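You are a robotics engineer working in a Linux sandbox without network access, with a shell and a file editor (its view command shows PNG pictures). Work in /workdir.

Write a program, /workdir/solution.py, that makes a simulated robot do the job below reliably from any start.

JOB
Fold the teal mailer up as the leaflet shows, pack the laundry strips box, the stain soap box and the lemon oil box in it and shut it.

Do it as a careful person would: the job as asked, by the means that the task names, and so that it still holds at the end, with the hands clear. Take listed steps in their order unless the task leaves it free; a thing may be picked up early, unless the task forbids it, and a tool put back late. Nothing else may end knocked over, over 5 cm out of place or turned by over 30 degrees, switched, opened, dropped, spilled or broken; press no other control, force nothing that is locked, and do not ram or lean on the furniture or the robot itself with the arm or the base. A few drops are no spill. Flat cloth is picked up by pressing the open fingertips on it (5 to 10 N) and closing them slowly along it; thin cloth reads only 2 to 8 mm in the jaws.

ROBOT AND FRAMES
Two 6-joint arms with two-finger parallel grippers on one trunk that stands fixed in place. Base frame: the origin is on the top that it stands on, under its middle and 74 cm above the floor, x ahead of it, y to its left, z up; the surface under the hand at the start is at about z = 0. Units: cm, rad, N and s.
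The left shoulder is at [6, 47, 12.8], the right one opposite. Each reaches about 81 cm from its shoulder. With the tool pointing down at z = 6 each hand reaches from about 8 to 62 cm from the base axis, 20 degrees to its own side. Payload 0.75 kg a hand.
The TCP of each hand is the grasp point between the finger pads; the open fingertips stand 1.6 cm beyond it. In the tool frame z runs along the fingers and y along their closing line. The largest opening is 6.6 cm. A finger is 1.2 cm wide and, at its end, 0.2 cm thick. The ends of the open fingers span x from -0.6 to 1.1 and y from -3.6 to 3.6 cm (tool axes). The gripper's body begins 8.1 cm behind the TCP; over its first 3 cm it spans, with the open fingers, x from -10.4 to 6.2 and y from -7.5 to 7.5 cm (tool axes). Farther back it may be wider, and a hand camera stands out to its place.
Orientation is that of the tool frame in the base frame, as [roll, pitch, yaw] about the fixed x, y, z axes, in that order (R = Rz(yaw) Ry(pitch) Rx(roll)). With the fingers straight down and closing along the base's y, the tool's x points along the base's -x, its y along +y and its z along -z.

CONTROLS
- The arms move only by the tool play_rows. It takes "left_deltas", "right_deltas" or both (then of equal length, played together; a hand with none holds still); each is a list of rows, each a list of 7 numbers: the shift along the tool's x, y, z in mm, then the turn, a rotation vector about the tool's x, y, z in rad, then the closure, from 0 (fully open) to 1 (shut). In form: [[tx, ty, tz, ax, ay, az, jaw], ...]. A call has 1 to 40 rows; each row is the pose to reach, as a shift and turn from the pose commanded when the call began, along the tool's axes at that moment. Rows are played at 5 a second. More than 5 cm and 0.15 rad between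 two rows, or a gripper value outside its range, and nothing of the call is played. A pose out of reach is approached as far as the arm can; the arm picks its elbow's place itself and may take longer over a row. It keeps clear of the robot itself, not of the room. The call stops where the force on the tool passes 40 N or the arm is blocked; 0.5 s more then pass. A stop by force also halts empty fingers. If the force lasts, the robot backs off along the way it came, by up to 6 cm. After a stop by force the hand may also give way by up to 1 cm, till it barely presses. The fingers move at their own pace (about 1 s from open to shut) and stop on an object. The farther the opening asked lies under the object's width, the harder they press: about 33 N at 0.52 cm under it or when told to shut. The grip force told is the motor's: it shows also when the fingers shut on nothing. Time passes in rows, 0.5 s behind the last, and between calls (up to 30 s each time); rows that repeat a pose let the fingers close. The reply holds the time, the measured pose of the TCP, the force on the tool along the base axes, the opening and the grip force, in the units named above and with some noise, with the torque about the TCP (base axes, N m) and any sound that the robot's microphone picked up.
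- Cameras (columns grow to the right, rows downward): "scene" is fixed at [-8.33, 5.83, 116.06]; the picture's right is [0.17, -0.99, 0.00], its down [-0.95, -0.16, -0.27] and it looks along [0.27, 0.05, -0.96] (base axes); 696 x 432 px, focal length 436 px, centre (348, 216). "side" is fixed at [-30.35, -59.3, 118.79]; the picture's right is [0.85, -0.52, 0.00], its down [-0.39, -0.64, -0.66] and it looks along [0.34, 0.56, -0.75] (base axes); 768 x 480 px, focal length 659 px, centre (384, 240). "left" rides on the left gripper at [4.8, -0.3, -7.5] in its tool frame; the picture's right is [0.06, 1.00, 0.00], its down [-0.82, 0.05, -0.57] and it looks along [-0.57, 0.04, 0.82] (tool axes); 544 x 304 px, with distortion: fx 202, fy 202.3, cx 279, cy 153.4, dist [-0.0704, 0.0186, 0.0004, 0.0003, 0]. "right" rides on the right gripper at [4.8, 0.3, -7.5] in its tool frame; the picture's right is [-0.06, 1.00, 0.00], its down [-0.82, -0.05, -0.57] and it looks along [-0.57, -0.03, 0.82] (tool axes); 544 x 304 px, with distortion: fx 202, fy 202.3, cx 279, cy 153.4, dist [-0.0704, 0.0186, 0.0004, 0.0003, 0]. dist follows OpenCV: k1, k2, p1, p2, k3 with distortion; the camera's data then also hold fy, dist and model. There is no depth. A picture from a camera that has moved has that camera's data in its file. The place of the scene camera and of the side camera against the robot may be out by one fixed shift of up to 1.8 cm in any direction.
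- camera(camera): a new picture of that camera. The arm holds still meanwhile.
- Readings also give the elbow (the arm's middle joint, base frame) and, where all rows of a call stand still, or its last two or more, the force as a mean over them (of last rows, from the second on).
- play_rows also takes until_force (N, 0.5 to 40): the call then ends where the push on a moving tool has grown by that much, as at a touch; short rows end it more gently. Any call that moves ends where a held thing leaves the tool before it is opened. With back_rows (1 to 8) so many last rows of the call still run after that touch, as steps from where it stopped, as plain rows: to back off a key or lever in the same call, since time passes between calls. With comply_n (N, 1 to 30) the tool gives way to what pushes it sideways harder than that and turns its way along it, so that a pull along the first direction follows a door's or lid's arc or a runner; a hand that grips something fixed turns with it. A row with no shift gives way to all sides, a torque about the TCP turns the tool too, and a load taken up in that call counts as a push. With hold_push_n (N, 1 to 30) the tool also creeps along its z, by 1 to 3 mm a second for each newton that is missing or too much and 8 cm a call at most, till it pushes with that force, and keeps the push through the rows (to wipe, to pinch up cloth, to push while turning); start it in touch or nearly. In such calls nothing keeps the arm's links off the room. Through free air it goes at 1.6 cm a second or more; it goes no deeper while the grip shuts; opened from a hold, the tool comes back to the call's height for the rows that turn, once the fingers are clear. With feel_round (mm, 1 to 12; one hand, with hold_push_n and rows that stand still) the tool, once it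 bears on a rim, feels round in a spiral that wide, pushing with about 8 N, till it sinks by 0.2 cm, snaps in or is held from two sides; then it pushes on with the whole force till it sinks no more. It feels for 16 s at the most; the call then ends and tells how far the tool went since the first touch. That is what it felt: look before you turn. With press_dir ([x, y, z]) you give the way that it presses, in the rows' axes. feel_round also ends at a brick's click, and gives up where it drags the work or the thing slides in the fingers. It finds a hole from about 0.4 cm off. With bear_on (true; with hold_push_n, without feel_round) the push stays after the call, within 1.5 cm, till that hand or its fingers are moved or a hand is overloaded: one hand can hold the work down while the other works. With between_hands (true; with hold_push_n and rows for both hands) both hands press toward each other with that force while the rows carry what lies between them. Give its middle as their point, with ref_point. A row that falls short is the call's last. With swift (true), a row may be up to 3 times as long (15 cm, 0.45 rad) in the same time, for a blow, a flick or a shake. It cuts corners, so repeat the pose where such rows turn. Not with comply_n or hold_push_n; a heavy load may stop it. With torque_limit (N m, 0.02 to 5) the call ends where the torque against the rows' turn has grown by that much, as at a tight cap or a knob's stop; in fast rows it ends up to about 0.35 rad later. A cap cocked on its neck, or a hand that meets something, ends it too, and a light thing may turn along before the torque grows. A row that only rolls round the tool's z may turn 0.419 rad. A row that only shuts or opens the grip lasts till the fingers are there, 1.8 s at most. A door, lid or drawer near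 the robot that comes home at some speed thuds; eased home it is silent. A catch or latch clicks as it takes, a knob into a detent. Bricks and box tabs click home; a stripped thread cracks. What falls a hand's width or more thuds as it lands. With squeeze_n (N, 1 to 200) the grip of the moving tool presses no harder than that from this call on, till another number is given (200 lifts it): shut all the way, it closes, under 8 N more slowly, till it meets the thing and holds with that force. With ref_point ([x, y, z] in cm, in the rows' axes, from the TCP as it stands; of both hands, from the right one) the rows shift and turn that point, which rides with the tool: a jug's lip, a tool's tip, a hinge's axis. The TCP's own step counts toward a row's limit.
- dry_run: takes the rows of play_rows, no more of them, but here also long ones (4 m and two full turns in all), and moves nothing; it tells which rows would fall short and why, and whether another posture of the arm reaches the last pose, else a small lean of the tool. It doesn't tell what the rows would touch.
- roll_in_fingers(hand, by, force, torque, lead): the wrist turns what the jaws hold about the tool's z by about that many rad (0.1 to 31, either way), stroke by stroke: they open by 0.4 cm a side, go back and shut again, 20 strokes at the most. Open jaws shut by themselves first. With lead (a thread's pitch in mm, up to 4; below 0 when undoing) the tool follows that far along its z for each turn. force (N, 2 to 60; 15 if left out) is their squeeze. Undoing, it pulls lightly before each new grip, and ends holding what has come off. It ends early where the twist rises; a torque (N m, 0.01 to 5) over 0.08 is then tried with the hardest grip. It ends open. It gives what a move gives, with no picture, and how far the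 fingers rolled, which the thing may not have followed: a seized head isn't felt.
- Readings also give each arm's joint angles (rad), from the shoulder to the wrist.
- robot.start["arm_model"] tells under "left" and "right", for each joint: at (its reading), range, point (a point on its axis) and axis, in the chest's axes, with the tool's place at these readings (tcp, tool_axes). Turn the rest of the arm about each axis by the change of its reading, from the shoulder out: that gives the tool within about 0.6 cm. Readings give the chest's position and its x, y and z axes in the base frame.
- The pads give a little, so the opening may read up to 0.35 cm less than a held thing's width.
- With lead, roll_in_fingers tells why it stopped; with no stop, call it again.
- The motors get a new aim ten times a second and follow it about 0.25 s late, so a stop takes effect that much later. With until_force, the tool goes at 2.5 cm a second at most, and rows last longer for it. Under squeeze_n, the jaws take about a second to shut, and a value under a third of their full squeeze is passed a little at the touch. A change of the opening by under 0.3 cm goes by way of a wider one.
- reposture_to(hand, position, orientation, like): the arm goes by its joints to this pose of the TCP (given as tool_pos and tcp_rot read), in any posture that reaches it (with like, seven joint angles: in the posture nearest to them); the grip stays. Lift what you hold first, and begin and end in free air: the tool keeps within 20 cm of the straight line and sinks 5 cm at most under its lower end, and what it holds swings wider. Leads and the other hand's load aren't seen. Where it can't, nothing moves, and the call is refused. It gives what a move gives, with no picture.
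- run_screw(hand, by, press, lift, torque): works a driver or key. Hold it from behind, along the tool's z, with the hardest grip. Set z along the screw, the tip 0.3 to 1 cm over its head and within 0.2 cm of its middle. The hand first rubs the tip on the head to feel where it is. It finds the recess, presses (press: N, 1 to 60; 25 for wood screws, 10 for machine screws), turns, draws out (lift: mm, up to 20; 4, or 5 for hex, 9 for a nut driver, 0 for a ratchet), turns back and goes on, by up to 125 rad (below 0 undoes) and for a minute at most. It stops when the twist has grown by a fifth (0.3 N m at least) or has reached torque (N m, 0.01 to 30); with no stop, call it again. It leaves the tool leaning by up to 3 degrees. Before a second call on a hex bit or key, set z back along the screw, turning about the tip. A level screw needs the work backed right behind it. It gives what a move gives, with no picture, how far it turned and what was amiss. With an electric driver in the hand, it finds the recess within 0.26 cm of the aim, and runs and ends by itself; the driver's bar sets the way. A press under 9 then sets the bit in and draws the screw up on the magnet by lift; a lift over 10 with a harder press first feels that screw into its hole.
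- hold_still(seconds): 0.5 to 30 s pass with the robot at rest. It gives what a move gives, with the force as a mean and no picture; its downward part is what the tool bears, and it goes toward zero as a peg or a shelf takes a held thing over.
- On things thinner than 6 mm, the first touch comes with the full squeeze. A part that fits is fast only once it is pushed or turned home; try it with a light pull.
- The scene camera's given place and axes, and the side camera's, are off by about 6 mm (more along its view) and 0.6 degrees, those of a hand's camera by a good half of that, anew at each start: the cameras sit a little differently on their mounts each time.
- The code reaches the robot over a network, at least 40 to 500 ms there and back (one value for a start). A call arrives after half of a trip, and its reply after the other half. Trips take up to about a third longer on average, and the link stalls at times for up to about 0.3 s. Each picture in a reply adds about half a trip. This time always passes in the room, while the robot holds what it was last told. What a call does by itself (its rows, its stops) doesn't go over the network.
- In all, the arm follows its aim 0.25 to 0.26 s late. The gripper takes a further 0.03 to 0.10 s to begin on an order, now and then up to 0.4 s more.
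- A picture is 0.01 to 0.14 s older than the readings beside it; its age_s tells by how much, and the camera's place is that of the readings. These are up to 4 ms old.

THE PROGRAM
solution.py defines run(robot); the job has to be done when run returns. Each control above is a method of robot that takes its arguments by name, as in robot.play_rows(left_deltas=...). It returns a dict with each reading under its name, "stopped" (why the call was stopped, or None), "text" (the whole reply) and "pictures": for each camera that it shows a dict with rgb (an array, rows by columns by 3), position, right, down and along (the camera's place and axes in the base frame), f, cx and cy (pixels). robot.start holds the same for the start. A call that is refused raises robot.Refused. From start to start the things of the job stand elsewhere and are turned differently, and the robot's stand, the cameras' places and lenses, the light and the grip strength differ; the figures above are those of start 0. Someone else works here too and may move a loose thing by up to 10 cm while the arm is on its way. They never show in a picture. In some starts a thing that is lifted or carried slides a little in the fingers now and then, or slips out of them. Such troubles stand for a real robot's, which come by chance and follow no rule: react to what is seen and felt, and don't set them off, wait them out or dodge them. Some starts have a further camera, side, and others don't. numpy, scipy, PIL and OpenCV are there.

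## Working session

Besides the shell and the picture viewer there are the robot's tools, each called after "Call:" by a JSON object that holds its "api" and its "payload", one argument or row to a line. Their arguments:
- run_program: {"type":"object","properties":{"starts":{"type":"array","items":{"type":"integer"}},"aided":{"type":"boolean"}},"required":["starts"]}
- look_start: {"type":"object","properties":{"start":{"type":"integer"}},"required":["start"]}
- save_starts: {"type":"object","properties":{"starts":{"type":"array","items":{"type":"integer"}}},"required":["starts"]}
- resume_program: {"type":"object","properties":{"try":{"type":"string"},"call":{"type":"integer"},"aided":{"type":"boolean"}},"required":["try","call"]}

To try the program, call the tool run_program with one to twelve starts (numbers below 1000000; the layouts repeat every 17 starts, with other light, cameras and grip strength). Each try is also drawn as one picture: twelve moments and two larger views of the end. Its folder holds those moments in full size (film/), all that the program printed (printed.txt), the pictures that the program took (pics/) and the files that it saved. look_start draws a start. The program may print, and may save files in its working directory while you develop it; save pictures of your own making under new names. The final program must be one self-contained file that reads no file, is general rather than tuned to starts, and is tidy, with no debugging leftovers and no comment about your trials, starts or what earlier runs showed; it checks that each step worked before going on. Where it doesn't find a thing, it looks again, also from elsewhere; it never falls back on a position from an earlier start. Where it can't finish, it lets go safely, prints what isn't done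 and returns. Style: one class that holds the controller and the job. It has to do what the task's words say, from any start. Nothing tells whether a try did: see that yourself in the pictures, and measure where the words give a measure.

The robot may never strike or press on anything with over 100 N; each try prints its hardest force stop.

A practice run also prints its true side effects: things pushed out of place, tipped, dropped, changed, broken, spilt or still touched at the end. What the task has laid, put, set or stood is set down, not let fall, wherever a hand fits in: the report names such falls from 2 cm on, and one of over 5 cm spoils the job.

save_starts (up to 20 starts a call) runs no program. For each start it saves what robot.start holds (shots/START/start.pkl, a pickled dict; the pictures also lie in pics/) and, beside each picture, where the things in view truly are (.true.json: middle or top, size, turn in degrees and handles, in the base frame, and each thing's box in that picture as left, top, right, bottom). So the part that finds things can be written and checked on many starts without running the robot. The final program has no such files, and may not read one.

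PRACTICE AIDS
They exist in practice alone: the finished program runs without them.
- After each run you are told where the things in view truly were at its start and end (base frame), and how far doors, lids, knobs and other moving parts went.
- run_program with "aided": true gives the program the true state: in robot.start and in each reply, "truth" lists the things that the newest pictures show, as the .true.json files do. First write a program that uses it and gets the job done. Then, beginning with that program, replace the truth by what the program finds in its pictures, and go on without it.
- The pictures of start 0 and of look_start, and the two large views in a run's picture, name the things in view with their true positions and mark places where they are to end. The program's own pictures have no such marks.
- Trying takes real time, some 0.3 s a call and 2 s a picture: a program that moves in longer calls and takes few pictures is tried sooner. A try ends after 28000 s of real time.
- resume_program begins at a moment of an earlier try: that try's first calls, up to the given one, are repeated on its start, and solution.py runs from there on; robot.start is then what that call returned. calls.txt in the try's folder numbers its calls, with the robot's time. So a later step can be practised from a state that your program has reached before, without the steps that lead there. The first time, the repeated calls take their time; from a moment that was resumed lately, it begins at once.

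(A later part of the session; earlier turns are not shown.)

```bash
cd /workdir; ls; wc -l src/* dev/*.py; cat src/a_base.py
```

```text
dev
pics
runs
shots
solution.py
src
start0
tmp
   337 src/a_base.py
   227 src/b_arms.py
   346 src/c_eyes.py
    70 dev/ctl.py
     4 dev/exp.py
    44 dev/fake.py
   143 dev/lib.py
     9 dev/mkf.py
    86 dev/nav.py
    38 dev/old1.py
   254 dev/ops.py
    25 dev/plan.py
    24 dev/view.py
    76 dev/vis.py
  1683 total
"""Folds the teal mailer as its leaflet shows, packs the three boxes in it and shuts it.

Lengths are in cm and angles in degrees. The mailer's own frame starts at the middle of its base,
with u to its right, v toward the lid and z up; its place on the table is (x, y, yaw). A pose is
(point between the fingertips, tool rotation, jaw opening), and a path is a list of poses.
"""
import re
from itertools import product

import cv2
import numpy as np
from scipy import ndimage
from scipy.spatial import cKDTree
from scipy.spatial.distance import cdist
from scipy.spatial.transform import Rotation

U, V, UP = np.eye(3)


# ---------------------------------------------------------------------------------------- geometry

def vec(*values):
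    return np.array(values, float)


def sin(angle):
    return np.sin(np.radians(angle))


def cos(angle):
    return np.cos(np.radians(angle))


def atan2(y, x):
    return np.degrees(np.arctan2(y, x))


def wrap(angle):
    return (angle + 180) % 360 - 180


def length(vectors):
    return np.linalg.norm(vectors, axis=-1)


def unit(vectors):
    return vectors / (length(vectors)[..., None] + 1e-12)


def dot(first, second):
    return (first * second).sum(-1)


def apply(rotation, vectors):
    return (rotation @ vectors[..., None])[..., 0]


def turn(axis, angle):
    """Rotation matrices about a unit axis, for one angle or an array of them."""
    skew, angle = np.cross(np.eye(3), axis), np.asarray(angle, float)[..., None, None]
    return np.eye(3) + sin(angle) * skew + (1 - cos(angle)) * (skew @ skew)


def slope(azimuth, elevation):
    """Unit vector toward the given azimuth and elevation."""
    return vec(cos(azimuth) * cos(elevation), sin(azimuth) * cos(elevation), sin(elevation))


def tool(fingers, x):
    """Tool rotation with z along `fingers` and the camera's side as near to `x` as can be."""
    z = unit(fingers)
    x = unit(x - z * (x @ z))
    return np.column_stack([x, np.cross(z, x), z])


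def moved(pose, by=(0, 0, 0), back=0, opening=None):
    """The pose shifted, drawn back along the fingers, or with another opening."""
    return pose[0] + by - pose[1][:, 2] * back, pose[1], pose[2] if opening is None else opening


def swung(pose, pivot, axis, angle):
    rotation = turn(axis, angle)
    return pivot + rotation @ (pose[0] - pivot), rotation @ pose[1], pose[2]


def dense(path, step=2.0, step_turn=5.0):
    """Points, rotations and openings along a path, at most the given steps apart."""
    rows = [path[0]]
    for (p0, r0, w0), (p1, r1, w1) in zip(path, path[1:]):
        change = Rotation.from_matrix(r0.T @ r1).as_rotvec(degrees=True)
        count = max(1, int(np.ceil(max(length(p1 - p0) / step, length(change) / step_turn) - 1e-6)))
        rows += [(p0 + (p1 - p0) * t, r0 @ turn(unit(change), length(change) * t), w0 + (w1 - w0) * t)
                 for t in np.arange(1, count + 1) / count]
    return tuple(np.array(column, float) for column in zip(*rows))


def placed(points, place):
    """Points (n, 3) of the mailer's frame in the base frame, for one place or an array of them."""
    return points @ np.swapaxes(turn(UP, place[..., 2]), -1, -2) + (place * (1, 1, 0))[..., None, :]


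# ---------------------------------------------------------------------------------------- the arms

HANDS = ('left', 'right')
OTHER = {'left': 'right', 'right': 'left'}
SHOULDER = {'left': vec(6, 47, 12.8), 'right': vec(6, -47, 12.8)}
JOINT_SIGN = {'left': vec(-1, 1, 1, -1, 1, -1), 'right': np.ones(6)}
UPPER_ARM, FOREARM, WRIST_TO_TIP, TCP_TO_TIP, ELBOW_OFFSET = 30.585, 30.0, 21.6, 1.6, 11.23
JOINT_LOW = vec(-172, -100, 30, -171, -102, -171)
JOINT_HIGH = vec(172, 67, 158, 171, 123, 171)
WIDE = 6.6
CAMERA_AT = vec(4.8, 0, -9.1)
SIGHT = vec(-sin(20), 0, cos(20))

# How far a joint stays behind its command, in degrees: by friction, and per N m of weight or push.
FRICTION = vec(.14, .11, .13, .2, .29, .17)
FRICTION_PER_WEIGHT = vec(0, .10, .11, .2, 0, .3)
SAG_PER_WEIGHT = vec(0, .15, .14, .57, .48, .72)
GIVE_PER_PUSH = vec(.19, .19, .19, .57, .57, .72)

# Spheres (x, y, z from the fingertips, radius) round one finger and round the rest of the hand.
FINGER = vec((0, .1, -.4, .5), (0, .5, -1.8, .8), (0, .7, -3.3, 1.1), (0, 1, -5, 1.4), (0, 1.2, -7, 1.7))
BODY = vec((-9, 0, -13.4, 3), (-5, 0, -14.1, 1.8), (5.4, 0, -9.8, 1.2), (-1, 0, -13.1, 3.3),
           (-1, 0, -17.6, 3.3), (0, 0, -21.6, 3.6),
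           *((x, y, -10.2, 1.4) for x in (-.8, 1.8) for y in (-6.6, -4.6, -2.6, 2.6, 4.6, 6.6)))
HAND_RADII = np.r_[np.repeat(FINGER[:, 3], 2), BODY[:, 3]]
ARM_RADII = np.r_[HAND_RADII, np.full(5, 3.8)]

# Spread of the errors that are measured anew at each start: for each arm its joint offsets and its
# camera's shift and turn, then the shift and turn of the scene camera.
ERROR_SPREAD = np.r_[np.tile((1.5, 1, 1, 2, 2.5, 2, .3, .3, .6, .4, .4, .4), 2), 1.2, 1.2, 1.5, .7, .7, .7]
ERRORS_OF = {'left': slice(0, 12), 'right': slice(12, 24), 'scene': slice(24, 30)}


def forward(hand, joints):
    """Fingertip point, tool rotation, and a point on and the direction of each joint's axis."""
    q = np.moveaxis(joints, -1, 0)
    plane = turn(UP, q[0])
    fore = plane @ turn(V, q[1] + q[2])
    roll = fore @ turn(UP, q[3])
    rotation = roll @ turn(V, q[4]) @ turn(UP, q[5])
    elbow = SHOULDER[hand] + UPPER_ARM * (plane @ turn(V, q[1] + ELBOW_OFFSET))[..., 2]
    wrist = elbow + FOREARM * fore[..., 2]
    shoulder = np.broadcast_to(SHOULDER[hand], elbow.shape)
    pivots = np.stack([shoulder, shoulder, elbow, wrist, wrist, wrist], -2)
    axes = np.stack([plane[..., 2], plane[..., 1], plane[..., 1], fore[..., 2], roll[..., 1],
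                     rotation[..., 2]], -2)
    return wrist + WRIST_TO_TIP * rotation[..., 2], rotation, pivots, axes


def inverse(hand, points, rotations):
    """Joint angles (2, ..., n, 6) along paths of n poses for both wrist postures, and their slack.

    The slack is the distance in degrees from the nearest joint limit or awkward posture.
    """
    wrist = points - WRIST_TO_TIP * rotations[..., 2] - SHOULDER[hand]
    radius = length(wrist[..., :2])
    stretch = (dot(wrist, wrist) - UPPER_ARM ** 2 - FOREARM ** 2) / (2 * UPPER_ARM * FOREARM)
    bend = np.degrees(np.arccos(np.clip(stretch, -1, 1)))
    lean = atan2(radius, wrist[..., 2]) - atan2(FOREARM * sin(bend), UPPER_ARM + FOREARM * cos(bend))
    heading = atan2(wrist[..., 1], wrist[..., 0])
    rest = turn(V, -lean - bend) @ turn(UP, -heading) @ rotations
    pitch = np.degrees(np.arccos(np.clip(rest[..., 2, 2], -1, 1)))
    joints = np.stack([heading, lean - ELBOW_OFFSET, bend + ELBOW_OFFSET,
                       atan2(rest[..., 1, 2], rest[..., 0, 2]), pitch,
                       atan2(rest[..., 2, 1], -rest[..., 2, 0])], -1)
    flipped = wrap(joints * (1, 1, 1, 1, -1, 1) + (0, 0, 0, 180, 0, 180))
    joints = np.unwrap(np.stack([joints, flipped]), period=360, axis=-2)
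    slack = np.minimum(joints - JOINT_LOW, JOINT_HIGH - joints).min(-1)
    awkward = np.minimum(np.minimum(pitch - 14, 2 * (radius - 17)), 200 * (1 - stretch))
    return joints, np.minimum(slack, awkward)


def hand_spheres(points, rotations, openings):
    """Centres of the spheres of HAND_RADII, from the fingertips back."""
    mirror = np.tile(vec((1, 1, 1), (1, -1, 1)), (len(FINGER), 1))
    half = np.asarray(openings, float)[..., None, None] / 2
    fingers = (np.repeat(FINGER[:, :3], 2, axis=0) + half * V) * mirror
    back = np.swapaxes(rotations, -1, -2)
    return points[..., None, :] + np.concatenate([fingers @ back, BODY[:, :3] @ back], -2)


def arm_spheres(hand, joints, opening):
    """Centres of the spheres of ARM_RADII: the hand's, then the forearm's."""
    tip, rotation, pivots, _ = forward(hand, joints)
    elbow, wrist = pivots[..., 2:3, :], pivots[..., 3:4, :]
    forearm = wrist + (elbow - wrist) * np.linspace(.2, 1, 5)[:, None]
    return np.concatenate([hand_spheres(tip, rotation, opening), forearm], -2)


def gap_between(first, second, radii):
    """Least gap between two stacks of sphere centres that have the same radii."""
    gaps = cdist(first.reshape(-1, 3), second.reshape(-1, 3)).reshape(-1, len(radii), second.size // 3)
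    return (gaps - radii[:, None] - np.resize(radii, second.size // 3)).min()


# -------------------------------------------------------------------------------------- the mailer

MID = 0.15                       # half the card's thickness
HALF_U, HALF_V = 10.33, 6.4      # half the base
WALL, WALL_TOP, INNER_WALL, FRONT_WALL = 7.09, 0.67, 6.7, 6.9
LID_HINGE, TUCK_HINGE, WING_HINGE, EAR_HINGE = 13.5, 25.97, 9.2, 10.0
SIDES = (1, -1)                  # right, left


def blank_panels():
    """Each panel of the flat blank: its parent, a point on its hinge, the hinge's axis, its outline."""
    def both(half):
        return half + [(-u, v) for u, v in half[::-1]]

    def mirrored(outline, across, along=1):
        return [(across * u, along * v) for u, v in outline][::across * along]

    ear = [(10, 6.75), (15.4, 6.75), (15.75, 7.1), (15.75, 11.7), (13.45, 12.95), (10, 13.2)]
    wing = [(9.2, 13.9), (10.6, 14.35), (11.45, 14.8), (12.7, 15.8), (13.8, 17.1), (14.7, 18.4),
            (15.2, 19.2), (15.2, 23.2), (9.2, 25.3)]
    panels = {
        'base': (None, (0, 0), U, both([(10.33, -6.4), (10.33, 6.4)])),
        'front': ('base', (0, -HALF_V), -U,
                  both([(.01, -12.3), (.7, -12.6), (1, -13.3), (10, -13.3), (10, -6.4)])),
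        'back': ('base', (0, HALF_V), U, both([(10, 6.4), (10, 13.5)])),
        'lid': ('back', (0, LID_HINGE), U, both([(9.2, 13.5), (9.2, 25.97)])),
        'tuck': ('lid', (0, TUCK_HINGE), U,
                 both([(8.65, 25.97), (8.65, 30.4), (8.4, 31.4), (7.7, 32.1), (6.65, 32.4)])),
    }
    for side in SIDES:
        for name, parent, hinge, outline in (
                ('outer', 'base', 10.33, [(10.33, -6.45), (17.42, -6.45), (17.42, 6.45), (10.33, 6.45)]),
                ('top', ('outer', side), 17.42, [(17.42, -6.1), (18.09, -6.1), (18.09, 6.1), (17.42, 6.1)]),
                ('inner', ('top', side), 18.09, [(18.09, -6.05), (24.8, -5.75), (24.8, 5.75), (18.09, 6.05)]),
                ('front ear', 'front', EAR_HINGE, mirrored(ear, 1, -1)),
                ('back ear', 'back', EAR_HINGE, ear),
                ('wing', 'lid', WING_HINGE, wing)):
            panels[name, side] = (parent, (side * hinge, 0), -side * V, mirrored(outline, side))
    return {name: (parent, vec(*pivot, MID), axis, np.c_[outline, np.full(len(outline), MID)])
            for name, (parent, pivot, axis, outline) in panels.items()}


PANELS = blank_panels()
NAMES = list(PANELS)
HINGES = NAMES[1:]
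PANEL_MAP = np.full((700, 700), -1, np.int32)
for _number, _panel in enumerate(PANELS.values()):
    cv2.fillPoly(PANEL_MAP, [np.int32((_panel[3][:, :2] + 35) * 160 - 8)], _number, shift=4)


def panel_at(points):
    """Number of the panel that covers each point of the flat blank, or -1."""
    cells = np.clip((points[..., :2] + 35) * 10, 0, 699).astype(int)
    return PANEL_MAP[cells[..., 1], cells[..., 0]]


def blank_samples():
    """Points along all edges with their outward normals and panels, and points all over the faces."""
    edges = []
    for number, (_, _, _, outline) in enumerate(PANELS.values()):
        for start, end in zip(outline, np.roll(outline, -1, axis=0)):
            count = max(1, int(length(end - start) / .8))
            normal = np.cross(unit(end - start), UP)
            edges += [(start + (end - start) * (k + .5) / count, normal, number) for k in range(count)]
    faces = vec(*product(np.arange(-24.5, 25, 1.4), np.arange(-12.7, 33, 1.4), [MID]))
    return *(np.array(column) for column in zip(*edges)), faces[panel_at(faces) >= 0]


EDGE, EDGE_NORMAL, EDGE_PANEL, FACE = blank_samples()
EDGE_IS_CUT = panel_at(EDGE + .17 * EDGE_NORMAL) < 0
FACE_PANEL = panel_at(FACE)
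CARD, CARD_PANEL = np.r_[EDGE, FACE], np.r_[EDGE_PANEL, FACE_PANEL]


def panel_frames(angles):
    """Rotation and shift of each panel from the flat blank to the mailer with these hinge angles."""
    frames = {'base': (np.eye(3), np.zeros(3))}
    for name in HINGES:
        parent, pivot, axis, _ = PANELS[name]
        (rotation, shift), fold = frames[parent], turn(axis, angles[name])
        frames[name] = rotation @ fold, shift + rotation @ (pivot - fold @ pivot)
    return tuple(np.array(column) for column in zip(*frames.values()))


def folded(frames, points, panels):
    return apply(frames[0][panels], points) + frames[1][panels]


def card_distance(frames, eye, points):
    """How far from the eye the ray to each point first meets the card; infinite where it doesn't."""
    rotations, shifts = frames
    eyes = apply(np.swapaxes(rotations, 1, 2), eye - shifts)[:, None]
    rays = unit(points - eye) @ rotations
    distance = (MID - eyes[..., 2]) / (rays[..., 2] + 1e-9)
    met = panel_at(eyes + rays * distance[..., None]) == np.arange(len(NAMES))[:, None]
    return np.where(met & (distance > 0), distance, np.inf).min(0)


# A wall is worked in the upright plane across its hinge, in (inward, up) coordinates.

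def along(angle):
    """Direction of a wall that is raised by this angle."""
    return vec(-cos(angle), sin(angle))


def outside(angle):
    """Normal of the outer face of a wall that is raised by this angle."""
    return vec(-sin(angle), -cos(angle))


def on_wall(angle, radius, offset=0.):
    return vec(0, MID) + radius * along(angle) + offset * outside(angle)


def on_inner_wall(outer, top, rolled, radius):
    """Point on the inner side wall, which is `rolled` against the outer one by way of the wall top."""
    return on_wall(outer, WALL) + WALL_TOP * along(outer + top) + radius * along(outer + rolled)


def section(origin, inward, flip):
    """Maker of poses in the plane across a hinge; `flip` tells which way the camera faces."""
    axis = np.cross(UP, inward)

    def pose(point, elevation, opening=0., finger=0, slant=0):
        """`point` lies between the fingers, or at the tip of the outer (1) or inner (-1) one."""
        point = point - finger * outside(elevation) * opening / 2
        rotation = turn(axis, elevation - 90) @ tool(axis * sin(slant) - UP * cos(slant), flip * axis)
        return origin + inward * point[0] + UP * point[1], rotation, opening
    return pose


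# ------------------------------------------------------------------------ the boxes and the room

# Size of each box, where its middle goes across the mailer, and how it leans as it is set down.
BOXES = {'laundry strips': (vec(10, 5.4, 1.6), 5.2, 14),
         'stain soap': (vec(7.8, 4.8, 1.7), -5.5, -14),
         'lemon oil': (vec(8.2, 3.6, 1.7), -0.3, 0)}
BOX_V = 0.5
BOARD_TOP = 0.9

CELL, ROOM_CORNER, ROOM_CELLS = 1.25, vec(-65, -80, 0), (116, 129, 34)
```

```bash
cd /workdir; cat src/b_arms.py
```

```text
class MailerJob:
    """Controller and job.

    A step that is interrupted or doesn't take is let go of, looked at and tried again
    (InterruptedError); one that can't be done ends the job (RuntimeError).
    """

    def __init__(self, robot):
        self.robot, self.reading = robot, robot.start
        self.random = np.random.default_rng(0)
        self.errors = np.zeros(len(ERROR_SPREAD))
        self.certainty = np.diag(ERROR_SPREAD ** -2.)
        self.aim = {hand: self.joints(hand) for hand in HANDS}
        self.opening = {hand: self.width(hand) for hand in HANDS}
        self.last_way = {hand: np.zeros(6) for hand in HANDS}
        self.sent = {}               # TCP pose last commanded
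        self.watching = {}           # place of the mailer that a parked hand looks at
        self.engaged = []            # hands that are at or in the work
        self.clicked = False
        self.place = np.zeros(3)
        self.angle = dict.fromkeys(HINGES, 0.)
        self.latched = []            # sides whose wall is finished
        self.boxes = {}              # name: x, y, yaw, height of the top
        self.packed = {}             # name: u, v, yaw in the mailer
        self.survey_views = []
        self.room = None             # distance from everything else on the table
        self.stations = None

    # ------------------------------------------------------------------------------- moving an arm

    def call(self, control, **arguments):
        self.reading = getattr(self.robot, control)(**arguments)
        self.clicked |= 'click' in str(self.reading.get('heard'))
        short = any('out of reach' in key for key in self.reading)
        return self.reading.get('stopped') or ('a pose was out of reach' if short else None)

    def width(self, hand):
        return self.reading[hand + '_grip_width']

    def offsets(self, hand):
        return self.errors[ERRORS_OF[hand]][:6]

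    def joints(self, hand):
        """The arm's true joint angles."""
        read = np.degrees(np.delete(self.reading[hand + '_joint angles'], 2))
        return read * JOINT_SIGN[hand] + self.offsets(hand)

    def pose(self, hand):
        """The pose that the hand was last sent to."""
        return *forward(hand, self.aim[hand])[:2], self.opening[hand]

    def command(self, hand, joints, push=0):
        """TCP poses to send so that the soft arm truly passes these joint angles, pushing down."""
        tip, rotation, pivots, axes = forward(hand, joints)

        def torque(point, force):
            return dot(axes, np.cross(point[:, None] - pivots, -UP)) * force / 100

        weight = (torque(pivots[:, 1:3].mean(1), 7.8) * (1, 1, 0, 0, 0, 0)
                  + torque(pivots[:, 2:4].mean(1), 6.9) * (1, 1, 1, 0, 0, 0)
                  + torque(tip + rotation @ vec(-.8, 0, -13.6), 8.8))
        ways = []
        for row in joints:
            self.last_way[hand] = np.clip(self.last_way[hand] + (row - self.aim[hand]) / .17, -1, 1)
            self.aim[hand] = row
            ways.append(self.last_way[hand])
        tip, rotation, _, _ = forward(hand, (
            joints - self.offsets(hand) - SAG_PER_WEIGHT * weight + GIVE_PER_PUSH * torque(tip, push)
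            + ways * (FRICTION + FRICTION_PER_WEIGHT * abs(weight))))
        return tip - TCP_TO_TIP * rotation[..., 2], rotation

    def reposture(self, hand, joints, splits=2):
        """Moves straight in joint space, in halves where the robot won't do it at once."""
        start = self.aim[hand]
        (point,), (rotation,) = self.command(hand, joints[None])
        try:
            stopped = self.call('reposture_to', hand=hand, position=point.tolist(),
                                orientation=Rotation.from_matrix(rotation).as_euler('xyz').tolist(),
                                like=np.insert(np.radians(joints * JOINT_SIGN[hand]), 2, 0).tolist())
        except self.robot.Refused as refusal:
            self.aim[hand] = start
            if not splits:
                raise InterruptedError(str(refusal)) from refusal
            half = (start + joints) / 2
            half[4] = np.copysign(max(abs(half[4]), 18), half[4])
            self.reposture(hand, half, splits - 1)
            self.reposture(hand, joints, splits - 1)
            return
        self.sent[hand] = point, rotation
        if stopped:
            self.aim[hand] = self.joints(hand)
            raise InterruptedError(stopped)

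    def follow(self, hand, path, push=0, step=1.5, fragile=False):
        """Runs a path of the base frame, pressing down with `push` newtons where it touches.

        Card that slips from the fingers is no reason to stop, unless the load is `fragile`.
        """
        self.watching.pop(hand, None)
        points, rotations, openings = (part[1:] for part in dense([self.pose(hand)] + path, step, 4.5))
        joints = min(inverse(hand, points, rotations)[0], key=lambda way: length(way[0] - self.aim[hand]))
        for first in range(0, len(joints), 32):
            rows = slice(first, first + 32)
            (origin, axes), (shifts, turns) = self.sent[hand], self.command(hand, joints[rows], push)
            deltas = np.c_[(shifts - origin) @ axes * 10, Rotation.from_matrix(axes.T @ turns).as_rotvec(),
                           np.clip(1 - openings[rows] / WIDE, 0, 1)]
            stopped = self.call('play_rows', **{hand + '_deltas': deltas.tolist()})
            self.sent[hand], self.opening[hand] = (shifts[-1], turns[-1]), openings[rows][-1]
            if stopped:
                row = re.search(r'row (\d+)', stopped)
                reached = min(first + int(row.group(1)), len(joints)) - 1 if row else first
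                self.opening[hand] = openings[reached]
                if fragile or 'left the tool' not in stopped or OTHER[hand] + ' hand' in stopped:
                    raise InterruptedError(stopped)
                self.reposture(hand, self.joints(hand))
                self.follow(hand, list(zip(points, rotations, openings))[reached:], push, step)
                return

    def work(self, hand, path, **manner):
        """Runs a path of the mailer's frame."""
        self.follow(hand, self.on_table(path), **manner)

    def on_table(self, path, place=None):
        place = self.place if place is None else place
        return [(placed(point[None], place)[0], turn(UP, place[2]) @ rotation, opening)
                for point, rotation, opening in path]

    def jaws(self, hand, opening, squeeze=200):
        row = [0.] * 6 + [float(np.clip(1 - opening / WIDE, 0, 1))]
        stopped = self.call('play_rows', **{hand + '_deltas': [row, row]}, squeeze_n=squeeze)
        self.opening[hand] = min(opening, WIDE)
        if stopped and 'left the tool' not in stopped:
            raise InterruptedError(stopped)
        if stopped:
            self.reposture(hand, self.aim[hand])

    def withdraw(self, hand, distance=8):
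        """Stops pressing, lets go of whatever is in the jaws and draws the fingers out."""
        if self.width(hand) > self.opening[hand] + .1:
            self.follow(hand, [self.pose(hand)])
            self.jaws(hand, self.width(hand) + 3)
        pose = moved(self.pose(hand), .5 * UP)
        self.follow(hand, [pose, moved(pose, back=distance)], step=2.5)
        self.engaged.remove(hand)

    def let_go(self):
        """After a mishap: takes the hands out from wherever they have got to."""
        for hand in self.engaged[::-1]:
            for _ in range(3):
                try:
                    self.reposture(hand, self.joints(hand))
                    self.withdraw(hand)
                    break
                except InterruptedError as snag:
                    print(f'The {hand} hand met something on its way out: {snag}')
        self.engaged = []
        self.watching = {}

    # ------------------------------------------------------------------------- keeping out of harm

    def card(self, angles=None, without=()):
        """Points all over the mailer in its own frame, optionally with other hinge angles."""
        points = folded(panel_frames({**self.angle, **(angles or {})}), CARD, CARD_PANEL)
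        return points[~np.isin(CARD_PANEL, [NAMES.index(name) for name in without])]

    def room_at(self, points):
        cells = np.clip(np.rint((points - ROOM_CORNER) / CELL).astype(int), 0, np.subtract(ROOM_CELLS, 1))
        return self.room[cells[..., 0], cells[..., 1], cells[..., 2]]

    def clearance(self, hand, opening):
        """Function that tells how far the arm at given joint angles stays from all it could hit."""
        card = cKDTree(placed(self.card(), self.place))
        other = arm_spheres(OTHER[hand], self.aim[OTHER[hand]], self.opening[OTHER[hand]])

        def gap(joints):
            centres = arm_spheres(hand, joints, opening)
            apart = (length(centres[..., None, :] - other) - ARM_RADII).min(-1) - 1
            room = self.room_at(centres)
            room[..., -3:] = np.inf                      # the elbow is always over the arm's own foot
            nearest = np.minimum.reduce([card.query(centres)[0] - .3, apart, room, centres[..., 2] - 1])
            return (nearest - ARM_RADII).min(-1)
        return gap

    def transit(self, hand, goal, opening=None, margin=2.5):
        """Takes the arm through free air to the given joint angles."""
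        start, opening = self.aim[hand], self.opening[hand] if opening is None else opening
        gap = self.clearance(hand, max(opening, self.opening[hand], self.width(hand)))

        def safety(way):
            joints = np.concatenate([np.linspace(a, b, int(abs(b - a).max() / 5) + 8)
                                     for a, b in zip(way, way[1:])])
            gaps, travel = gap(joints), np.r_[0, np.cumsum(length(np.diff(forward(hand, joints)[0], axis=0)))]
            from_ends = np.minimum(gaps[0] + .25 * travel, gaps[-1] + .25 * (travel[-1] - travel)) - .4
            return (gaps - np.minimum(from_ends, margin)).min()

        def detour(point, spread):
            via = point + spread * (self.random.normal(0, (12, 10, 12, 12, 12, 20)) - (0, 14, 0, 0, 0, 0))
            via[4] = np.copysign(max(abs(via[4]), 18), via[4])
            return np.clip(via, JOINT_LOW + 5, JOINT_HIGH - 5)

        best = safety([start, goal]), [start, goal]
        for spread in np.linspace(.4, 2, 150):
            if best[0] >= 0:
                break
            shares = ([.5], [.15], [.85], [0, 1], [.1, .5, .9])[self.random.integers(5)]
            way = [start, *(detour(start + (goal - start) * share, spread) for share in shares), goal]
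            best = max(best, (safety(way), way), key=lambda option: option[0])
        self.watching.pop(hand, None)
        for joints in best[1][1:]:
            self.reposture(hand, joints)
        if abs(opening - self.opening[hand]) > .05:
            self.jaws(hand, opening)
        return best[0]

    def posture(self, hand, path):
        """Joint angles along a path of the base frame, in the better wrist posture, and their slack."""
        joints, slack = inverse(hand, *dense(path)[:2])
        slack = slack.min(-1)
        better = np.argmax(np.minimum(slack, 15) - .005 * length(joints[:, 0] - self.aim[hand]))
        return joints[better], slack[better]

    def approach(self, hand, stages):
        """Brings the hand to the first pose of these stages, so that it can run them all."""
        path = self.on_table(sum(stages, []))
        self.transit(hand, self.posture(hand, path)[0][0], path[0][2])
```

```bash
cd /workdir; cat src/c_eyes.py
```

```text
    # ------------------------------------------------------------------------------------ pictures

    def shoot(self, camera):
        """A new picture, with the layers that the searches read."""
        picture = self.robot.camera(camera=camera)['pictures'][camera]
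        red, green, blue = cv2.split(cv2.GaussianBlur(picture['rgb'].astype(np.float32), (0, 0), .6))
        cyan = (green + blue) / 2 - red
        teal = (cyan - 1.5 * np.maximum(blue - green - 6, 0)) / (green + 12)
        hue = np.log(np.dstack([red + 4, blue + 4]) / (green[..., None] + 4))
        warm = (abs(hue - (.06, -.22)).max(-1) < .13) & (green > 50)
        light = np.median(green[warm]) if warm.any() else 140
        not_robot = (green > .6 * light) | ((teal < -.08) & (green > 35))
        view = {'camera': camera, 'picture': picture, 'teal': teal, 'cyan': cyan, 'hue': hue, 'warm': warm,
                'light': green / light, 'open': not_robot.astype(np.float32),
                'evidence': np.where(teal > .22, .5, -1.5 * not_robot),
                'read': self.joints(camera) - self.offsets(camera) if camera in HANDS else None}
        view['stand'] = self.camera_stand(view, self.errors)
        return view

    @staticmethod
    def camera_stand(view, errors):
        """True position and axes of a view's camera, given the robot's errors."""
        picture, camera = view['picture'], view['camera']
        eye, axes = vec(*picture['position']), np.column_stack([picture[k] for k in ('right', 'down', 'along')])
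        error = errors[ERRORS_OF[camera]]
        twist = turn(unit(error[-3:]), length(error[-3:]))
        if camera == 'scene':
            return eye + error[:3], twist @ axes
        (read_tip, tip), (read, rotation), _, _ = forward(camera, view['read'] + np.outer((0, 1), error[:6]))
        return tip + rotation @ ((eye - read_tip) @ read + error[6:9]), rotation @ twist @ read.T @ axes

    @staticmethod
    def pixels(view, points, stand=None):
        """Column and row at which points of the base frame show; far off the picture if they don't."""
        picture, (eye, axes) = view['picture'], stand or view['stand']
        x, y, depth = np.moveaxis((points - eye) @ axes, -1, 0)
        x, y = x / np.maximum(depth, .1), y / np.maximum(depth, .1)
        k1, k2, p1, p2, _ = picture.get('dist', np.zeros(5))
        square = np.minimum(x * x + y * y, 4)
        scale = 1 + k1 * square + k2 * square ** 2
        column = picture['f'] * (x * scale + 2 * p1 * x * y + p2 * (square + 2 * x * x))
        row = picture.get('fy', picture['f']) * (y * scale + 2 * p2 * x * y + p1 * (square + 2 * y * y))
        pixels = np.stack([column + picture['cx'] - .5, row + picture['cy'] - .5], -1)
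        return np.where(((depth > 1) & (square < 4))[..., None], pixels, -999.)

    @staticmethod
    def sample(layer, pixels, order=1):
        """Values of a picture's layer; 0 off the picture."""
        return ndimage.map_coordinates(layer, [pixels[..., 1], pixels[..., 0]], order=order, output=float)

    # ------------------------------------------------------------------ finding the mailer in them

    def locate(self, views, span, span_yaw, unsure=()):
        """Coarse search round the present place; tells which share of the model then lies on teal."""
        loose = []
        for name in HINGES:
            if name in unsure or PANELS[name][0] in loose:
                loose.append(name)
        points = self.card(without=loose)
        points = points[self.random.permutation(len(points))[:260]]
        for step, count, reach, reach_yaw in ((2, 90, span, span_yaw), (.6, 260, 2.4, 6)):
            shifts = np.linspace(-reach, reach, 2 * int(reach / step) + 1)
            yaws = np.linspace(-reach_yaw, reach_yaw, 2 * int(reach_yaw / step / 3) + 1)
            changes = vec(*product(shifts, shifts, yaws))
            scores = np.concatenate([
                sum(self.sample(view['evidence'], self.pixels(view, placed(points[:count], places)), 0)
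                    for view in views).mean(-1)
                for places in np.array_split(self.place + changes, len(changes) // 4000 + 1)])
            cost = .02 * np.tanh(length(changes * (1, 1, .3)) / 3)
            self.place = self.place + changes[np.argmax(scores - cost)]
        evidence = np.concatenate([self.sample(view['evidence'], self.pixels(view, placed(points, self.place)), 0)
                                   for view in views])
        return (evidence > 0).sum() / max((evidence != 0).sum(), 80)

    def expected_edges(self, view, frames):
        """Edges of the model that this view should show.

        They are steps from teal to the background, or lines: brown cut edges with teal behind them.
        Gives their points on the flat blank, panels, which are lines, pixels and outward directions.
        """
        eye = (view['stand'][0] - self.place * (1, 1, 0)) @ turn(UP, self.place[2])
        points, rotations = folded(frames, EDGE, EDGE_PANEL), frames[0][EDGE_PANEL]
        outward, sight = apply(rotations, EDGE_NORMAL), unit(points - eye)
        facing, tangent = dot(sight, rotations[..., 2]), np.cross(outward, rotations[..., 2])
        across = unit(np.cross(tangent, sight))
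        across *= np.where(dot(across, outward) < 0, -1, 1)[:, None]
        probes = np.r_[points - .5 * outward, points + .55 * across, points + across]
        inner, *beyond = card_distance(frames, eye, probes).reshape(3, -1)
        visible = inner > length(points - .5 * outward - eye) - .2
        step = visible & np.isinf(beyond).all(0) & (abs(facing) > .2)
        line = (visible & EDGE_IS_CUT & (dot(sight, outward) < -.4) & np.isfinite(beyond).all(0)
                & (np.min(beyond, 0) > length(points - eye) + 1))
        chosen = step | line
        flat = (EDGE - np.outer(step * np.sign(facing) * MID, UP))[chosen]
        points = folded(frames, flat, EDGE_PANEL[chosen])
        pixel, onward, aside = self.pixels(view, placed(
            points + .05 * np.stack([0 * points, tangent[chosen], across[chosen]]), self.place))
        normal = unit((onward - pixel)[:, ::-1] * (1, -1))
        normal *= np.sign(dot(normal, aside - pixel))[:, None]
        return flat, EDGE_PANEL[chosen], line[chosen], pixel, normal

    def support(self, views, angles):
        """How well the views bear out the edges of a mailer with these hinge angles."""
        frames, total = panel_frames({**self.angle, **angles}), 0
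        for view in views:
            _, _, line, pixel, normal = self.expected_edges(view, frames)
            profile = pixel + vec(-2.5, -1, 0, 1, 2.5)[:, None, None] * normal
            teal, clear = self.sample(view['teal'], profile), self.sample(view['open'], profile)
            dip = 2 * (np.minimum(teal[0], teal[4]) - teal[1:4].min(0))
            drop = (teal[0] - teal[4]) * clear[4]
            on_card = teal[0] > .22
            hidden = np.where(on_card, (teal[4] < .22) & (clear[4] < .5), clear[0] < .5)
            total += np.where(on_card, np.clip(np.where(line, dip, drop), 0, .35) - .08, -.3)[~hidden].sum()
        return total

    def match_edges(self, view, frames, reach):
        """The expected edges that are found within `reach` cm, with where they truly are."""
        flat, panels, line, pixel, normal = self.expected_edges(view, frames)
        scale = view['picture']['f'] / length(placed(folded(frames, flat, panels), self.place) - view['stand'][0])
        limit = np.clip(reach * scale, 2, 30)[:, None]
        offsets = np.arange(-3, 2 * limit.max(initial=2) + 3.6, .5) - np.ceil(limit.max(initial=2))
        profile = pixel[:, None] + offsets[:, None] * normal[:, None]
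        teal, cyan, clear = (np.lib.stride_tricks.sliding_window_view(self.sample(view[layer], profile), 13, 1)
                             for layer in ('teal', 'cyan', 'open'))
        middle = offsets[6:-6]
        drop = (teal[..., 5] - teal[..., 7]) * (teal[..., 12] < .12) * (clear[..., 12] > .9)
        dip = (np.minimum(teal[..., 0], teal[..., 12]) - teal[..., 6]) * (teal[..., 12] > .28)
        strength = np.where(line[:, None], dip - .03, drop) * (teal[..., 0] > .28) * (abs(middle) <= limit)
        rows, best = np.arange(len(flat)), np.argmax(strength * (1 - .4 * abs(middle) / limit), 1)
        teal, cyan = teal[rows, best], cyan[rows, best]
        share = np.clip((cyan - cyan[:, 12:]) / np.maximum(cyan[:, :1] - cyan[:, 12:], 1), 0, 1)
        depth = np.maximum(np.minimum(teal[:, :1], teal[:, 12:]) - teal, 1e-6)
        fine = np.where(line, depth @ np.linspace(-3, 3, 13) / depth.sum(1), .5 * share[:, 1:12].sum(1) - 2.75)
        found = strength[rows, best] > .04
        matches = (flat, panels, pixel + (middle[best] + fine)[:, None] * normal,
                   normal / np.hypot(.6, .1 * scale)[:, None])
        return [part[found] for part in matches]

    def fit(self, views, reaches=(1.2, .7, .5), learn=False):
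        """Fits the model's edges to the views: its place and hinges, or its place and the robot's errors."""
        state = prior = np.r_[self.place, self.errors if learn else list(self.angle.values())]
        firmness = np.diag(np.r_[.05, .05, .005, np.full(len(state) - 3, 5. ** -2)])
        if learn:
            firmness[3:, 3:] = self.certainty

        def misfit(values):
            frames = panel_frames(self.angle if learn else dict(zip(HINGES, values[3:])))
            return np.concatenate([
                dot(self.pixels(view, placed(folded(frames, flat, panels), values[:3]),
                                self.camera_stand(view, values[3:]) if learn else None) - pixel, normal)
                for view, (flat, panels, pixel, normal) in zip(views, matches)])

        for reach in reaches:
            matches = [self.match_edges(view, panel_frames(self.angle), reach) for view in views]
            start, base = state, misfit(state)
            slopes = np.column_stack([(misfit(state + nudge) - base) / .01 for nudge in .01 * np.eye(len(state))])
            slopes[abs(slopes).max(1) > 500] = 0
            for _ in range(8):
                residual = base + slopes @ (state - start)
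                weighted = slopes.T / 6 / (1 + (residual / max(1, 1.5 * reach)) ** 2)
                information = weighted @ slopes + firmness
                state = state - np.linalg.solve(information, weighted @ residual + firmness @ (state - prior))
            self.place = state[:3]
            if learn:
                self.errors = state[3:]
                for view in views:
                    view['stand'] = self.camera_stand(view, self.errors)
            else:
                self.angle = dict(zip(HINGES, state[3:]))
        if learn:
            self.certainty = np.linalg.inv(np.linalg.inv(information)[3:, 3:])
        return len(residual), np.median(abs(residual)) if len(residual) else np.inf

    def track(self, views, unsure=()):
        """Updates the model. `unsure` holds lists of options for the hinges that may have moved."""
        names = {name for options in unsure for name in options[0]}
        before = self.place
        if self.locate(views, 4, 12, names) < .85:
            self.place = before
            if self.locate(views, 16, 66, names) < .6:
                raise InterruptedError('the mailer is not to be seen')
        for _ in range(2 if unsure else 0):
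            for options in unsure:
                self.angle.update(max(options, key=lambda angles: self.support(views, angles)))
            self.fit(views, (1.2, .7))
        self.fit(views)

    @staticmethod
    def between(hinge, low, high):
        """Options for one hinge, in steps that move its far edge by a few pixels."""
        return [{hinge: angle} for angle in np.arange(low, high, 1.5 if hinge in ('back', 'lid') else 3.5)]

    def viewpoints(self, hand, target, distances=(34, 41), elevations=(40, 50, 62), rolls=(0, -45, 45)):
        """Reachable, safe postures from which the hand's camera sees the target, and their settings."""
        settings = vec(*product(range(0, 360, 15), elevations, distances, rolls))
        toward = np.array([slope(azimuth, elevation) for azimuth, elevation, _, _ in settings])
        rotations = np.array([tool(-out, -UP) @ turn(UP, roll) @ tool(SIGHT, U).T
                              for out, roll in zip(toward, settings[:, 3])])
        tips = target + toward * settings[:, 2:3] - rotations @ CAMERA_AT
        joints, slack = inverse(hand, tips[:, None], rotations[:, None])
        joints, slack = joints[0, :, 0], slack[0, :, 0]
        gaps = self.clearance(hand, WIDE)(joints)
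        worth = np.minimum(slack / 10, gaps / 4)
        good = worth >= min(1, worth.max() - .2)
        return joints[good], settings[good]

    def park(self, hand):
        """Puts the hand out of the way, where it sees into the mailer from its own side."""
        if hand in self.watching and length((self.watching[hand] - self.place) * (1, 1, .2)) < 5:
            return
        card = placed(self.card(), self.place)
        target = (card.mean(0) + self.place * (1, 1, 0)) / 2
        joints, settings = self.viewpoints(hand, target)
        azimuth, elevation, distance, roll = settings.T
        shoulder = atan2(*(SHOULDER[hand] - target)[1::-1])
        cost = ((wrap(azimuth - shoulder) / 40) ** 2 + (wrap(azimuth - self.place[2] + 90) / 70) ** 2
                + abs(elevation - 50) / 20 + distance / 20 + abs(roll) / 60)
        self.transit(hand, joints[np.argmin(cost)], WIDE)
        self.watching[hand] = self.place

    def look(self, *unsure):
        """Parks the free hands and measures the mailer."""
        for hand in HANDS:
            if hand not in self.engaged:
                self.park(hand)
        self.track([self.shoot(camera) for camera in ('scene', *HANDS)], unsure)

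    def glance(self):
        """Measures the mailer from where the hands are; it must still be about where it was."""
        before = self.place
        self.track([self.shoot(camera) for camera in ('scene', *HANDS)])
        if length((self.place - before) * (1, 1, .25)) > 2.5:
            raise InterruptedError('the mailer has moved')

    # ---------------------------------------------------------------- taking stock at the beginning

    def find_blank(self):
        """Finds the flat blank, from other postures of the arms too if they hide it."""
        for swing in (0, 25, -25):
            for hand in HANDS if swing else ():
                self.reposture(hand, self.aim[hand] + vec(swing * np.sign(SHOULDER[hand][1]), -8, 0, 0, 0, 0))
            views = [self.shoot(camera) for camera in (('scene', *HANDS) if swing else ('scene',))]
            self.place = vec(10, 0, 0)
            if self.locate(views, 44, 180) > .85:
                return views[0]
        raise RuntimeError('the mailer was not found')

    def calibrate(self, count, reaches):
        """Measures the errors of the arms and cameras on the flat blank, seen from many postures."""
        for _ in range(3):
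            views, before = [self.shoot('scene')], (self.errors, self.certainty)
            self.locate(views, 12, 30)
            place = self.place
            for hand in HANDS:
                target = placed(vec(0, 4, 0)[None], self.place)[0]
                joints, _ = self.viewpoints(hand, target, (30, 38), (45, 60, 78), range(-180, 180, 45))
                chosen = [joints[np.argmin(length(joints - self.aim[hand]))]]
                while len(chosen) < count:
                    chosen.append(joints[np.argmax(cdist(joints, chosen, w=(4, 2, 2, 1, 2, .3)).min(1))])
                for posture in sorted(chosen, key=lambda row: row[5]):
                    self.transit(hand, posture, WIDE, 4)
                    views.append(self.shoot(hand))
                self.park(hand)
                views += [self.shoot(hand), self.shoot('scene')]
            self.locate(views[-1:], 12, 30)
            if length((self.place - place) * (1, 1, .3)) < 1.5:
                matches, misfit = self.fit(views, reaches, learn=True)
                if matches > 400 and misfit < .8:
                    self.note_bare_table(views)
                    return
            self.errors, self.certainty = before
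        raise RuntimeError('the cameras could not be calibrated on the blank')

    def note_bare_table(self, views):
        """Keeps for each view where it shows nothing but the table and the flat blank."""
        for view in views:
            hue = cv2.GaussianBlur(view['hue'], (0, 0), 1.2)
            near = self.pixels(view, placed((EDGE + 2 * EDGE_NORMAL)[EDGE_IS_CUT] * (1, 1, 0), self.place))
            near = np.rint(near[self.sample(view['warm'], near, 0) > 0]).astype(int)
            if len(near) > 20:
                table = np.median(hue[near[:, 1], near[:, 0]], axis=0)
                bare = (length(hue - table) < .055) & (view['light'] > .4)
                blank = self.pixels(view, placed(CARD, self.place)).clip(-1e4, 1e4)
                if abs(blank).max() < 990:
                    over_blank = cv2.fillConvexPoly(np.zeros(bare.shape, np.uint8), cv2.convexHull(np.int32(blank)), 1)
                    bare |= ndimage.binary_dilation((view['teal'] > .22) & (over_blank > 0), iterations=4)
                self.survey_views.append((view, ndimage.binary_erosion(bare, iterations=2)))

    def map_room(self, trusted=True):
        """Carves the free space out of the room along the lines of sight to the bare table.

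        An untrusted map rests on one picture; what is black in it, as the arms are, counts as low.
        """
        cells = ROOM_CORNER + CELL * np.stack(np.indices(ROOM_CELLS), -1)
        free = np.zeros(ROOM_CELLS, bool)
        for view, bare in self.survey_views:
            view['stand'] = self.camera_stand(view, self.errors)
            pixels = self.pixels(view, cells)
            free |= self.sample(bare, pixels, 0) > 0
            if not trusted:
                black = ndimage.binary_dilation((view['light'] < .7) & ~view['warm'], iterations=4)
                free |= (self.sample(black, pixels, 0) > 0) & (cells[..., 2] > 10)
        height = ndimage.median_filter((np.cumsum(free, 2) == 0).sum(2), 3)
        solid = np.arange(ROOM_CELLS[2]) < height[..., None]
        solid |= length(cells[..., :2]) < np.where(cells[..., 2] < 8, 5.5, 3.5)
        for shoulder in SHOULDER.values():
            solid |= (length((cells - shoulder)[..., :2]) < 10) & (cells[..., 2] < 6)
        self.room = CELL * (ndimage.distance_transform_edt(~solid) - ndimage.distance_transform_edt(solid)
                            + solid - .5)

    # --------------------------------------------------------------------------- finding the boxes

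    def box_layer(self, view, name):
        """1 where the picture has the box's colour, -1 where it hasn't."""
        table = np.median(view['hue'][view['warm']], axis=0) if view['warm'].any() else vec(.06, -.21)
        red, blue = np.moveaxis(view['hue'] - table, -1, 0)
        likeness = {'laundry strips': np.minimum((blue - .42) / .1, (-red - .2) / .1),
                    'lemon oil': np.minimum((-blue - .4) / .15, (view['light'] - .45) / .1),
                    'stain soap': np.minimum.reduce([(blue - red - .1) / .04, (red + .35) / .1,
                                                     (.3 - blue) / .05, (view['light'] - .8) / .15])}
        return np.clip(likeness[name], -1, 1)

    def find_box(self, name, views, centre, span, step, floors):
        """Best match of the box's top within `span` of `centre`: (x, y, yaw, top), and its score."""
        size, layers = BOXES[name][0], [self.box_layer(view, name) for view in views]
        band, half = max(.45, 2 * step), int(8 / step)
        grid = np.stack(np.meshgrid(*[np.arange(-int(span / step) - half, int(span / step) + half + 1) * step] * 2), -1)
        stamp = np.stack(np.meshgrid(*[np.arange(-half, half + 1) * step] * 2), -1)
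        best = -np.inf, None
        for floor in floors:
            points = np.dstack([grid + centre[:2], np.full(grid.shape[:2], floor + size[2])])
            seen = np.float32(np.mean([self.sample(layer, self.pixels(view, points))
                                       for view, layer in zip(views, layers)], axis=0))

            def match(yaw):
                beyond = (abs(stamp @ turn(UP, yaw)[:2, :2]) - size[:2] / 2).max(-1)
                inner = np.clip(-beyond / step, 0, 1) * (.15 + np.exp(-(beyond / band) ** 2))
                outer = np.clip(beyond / step, 0, 1) * np.exp(-(beyond / band) ** 2)
                kernel = np.float32(inner / inner.sum() - outer / outer.sum()) / 2
                _, score, _, (column, row) = cv2.minMaxLoc(cv2.matchTemplate(seen, kernel, cv2.TM_CCORR))
                return score, (*points[row + half, column + half, :2], yaw, floor + size[2])

            yaw = max(map(match, range(0, 180, 6)))[1][2]
            best = max(best, *map(match, yaw + np.arange(-4, 4.1, .5)), key=lambda option: option[0])
        return vec(*best[1]), best[0]
```

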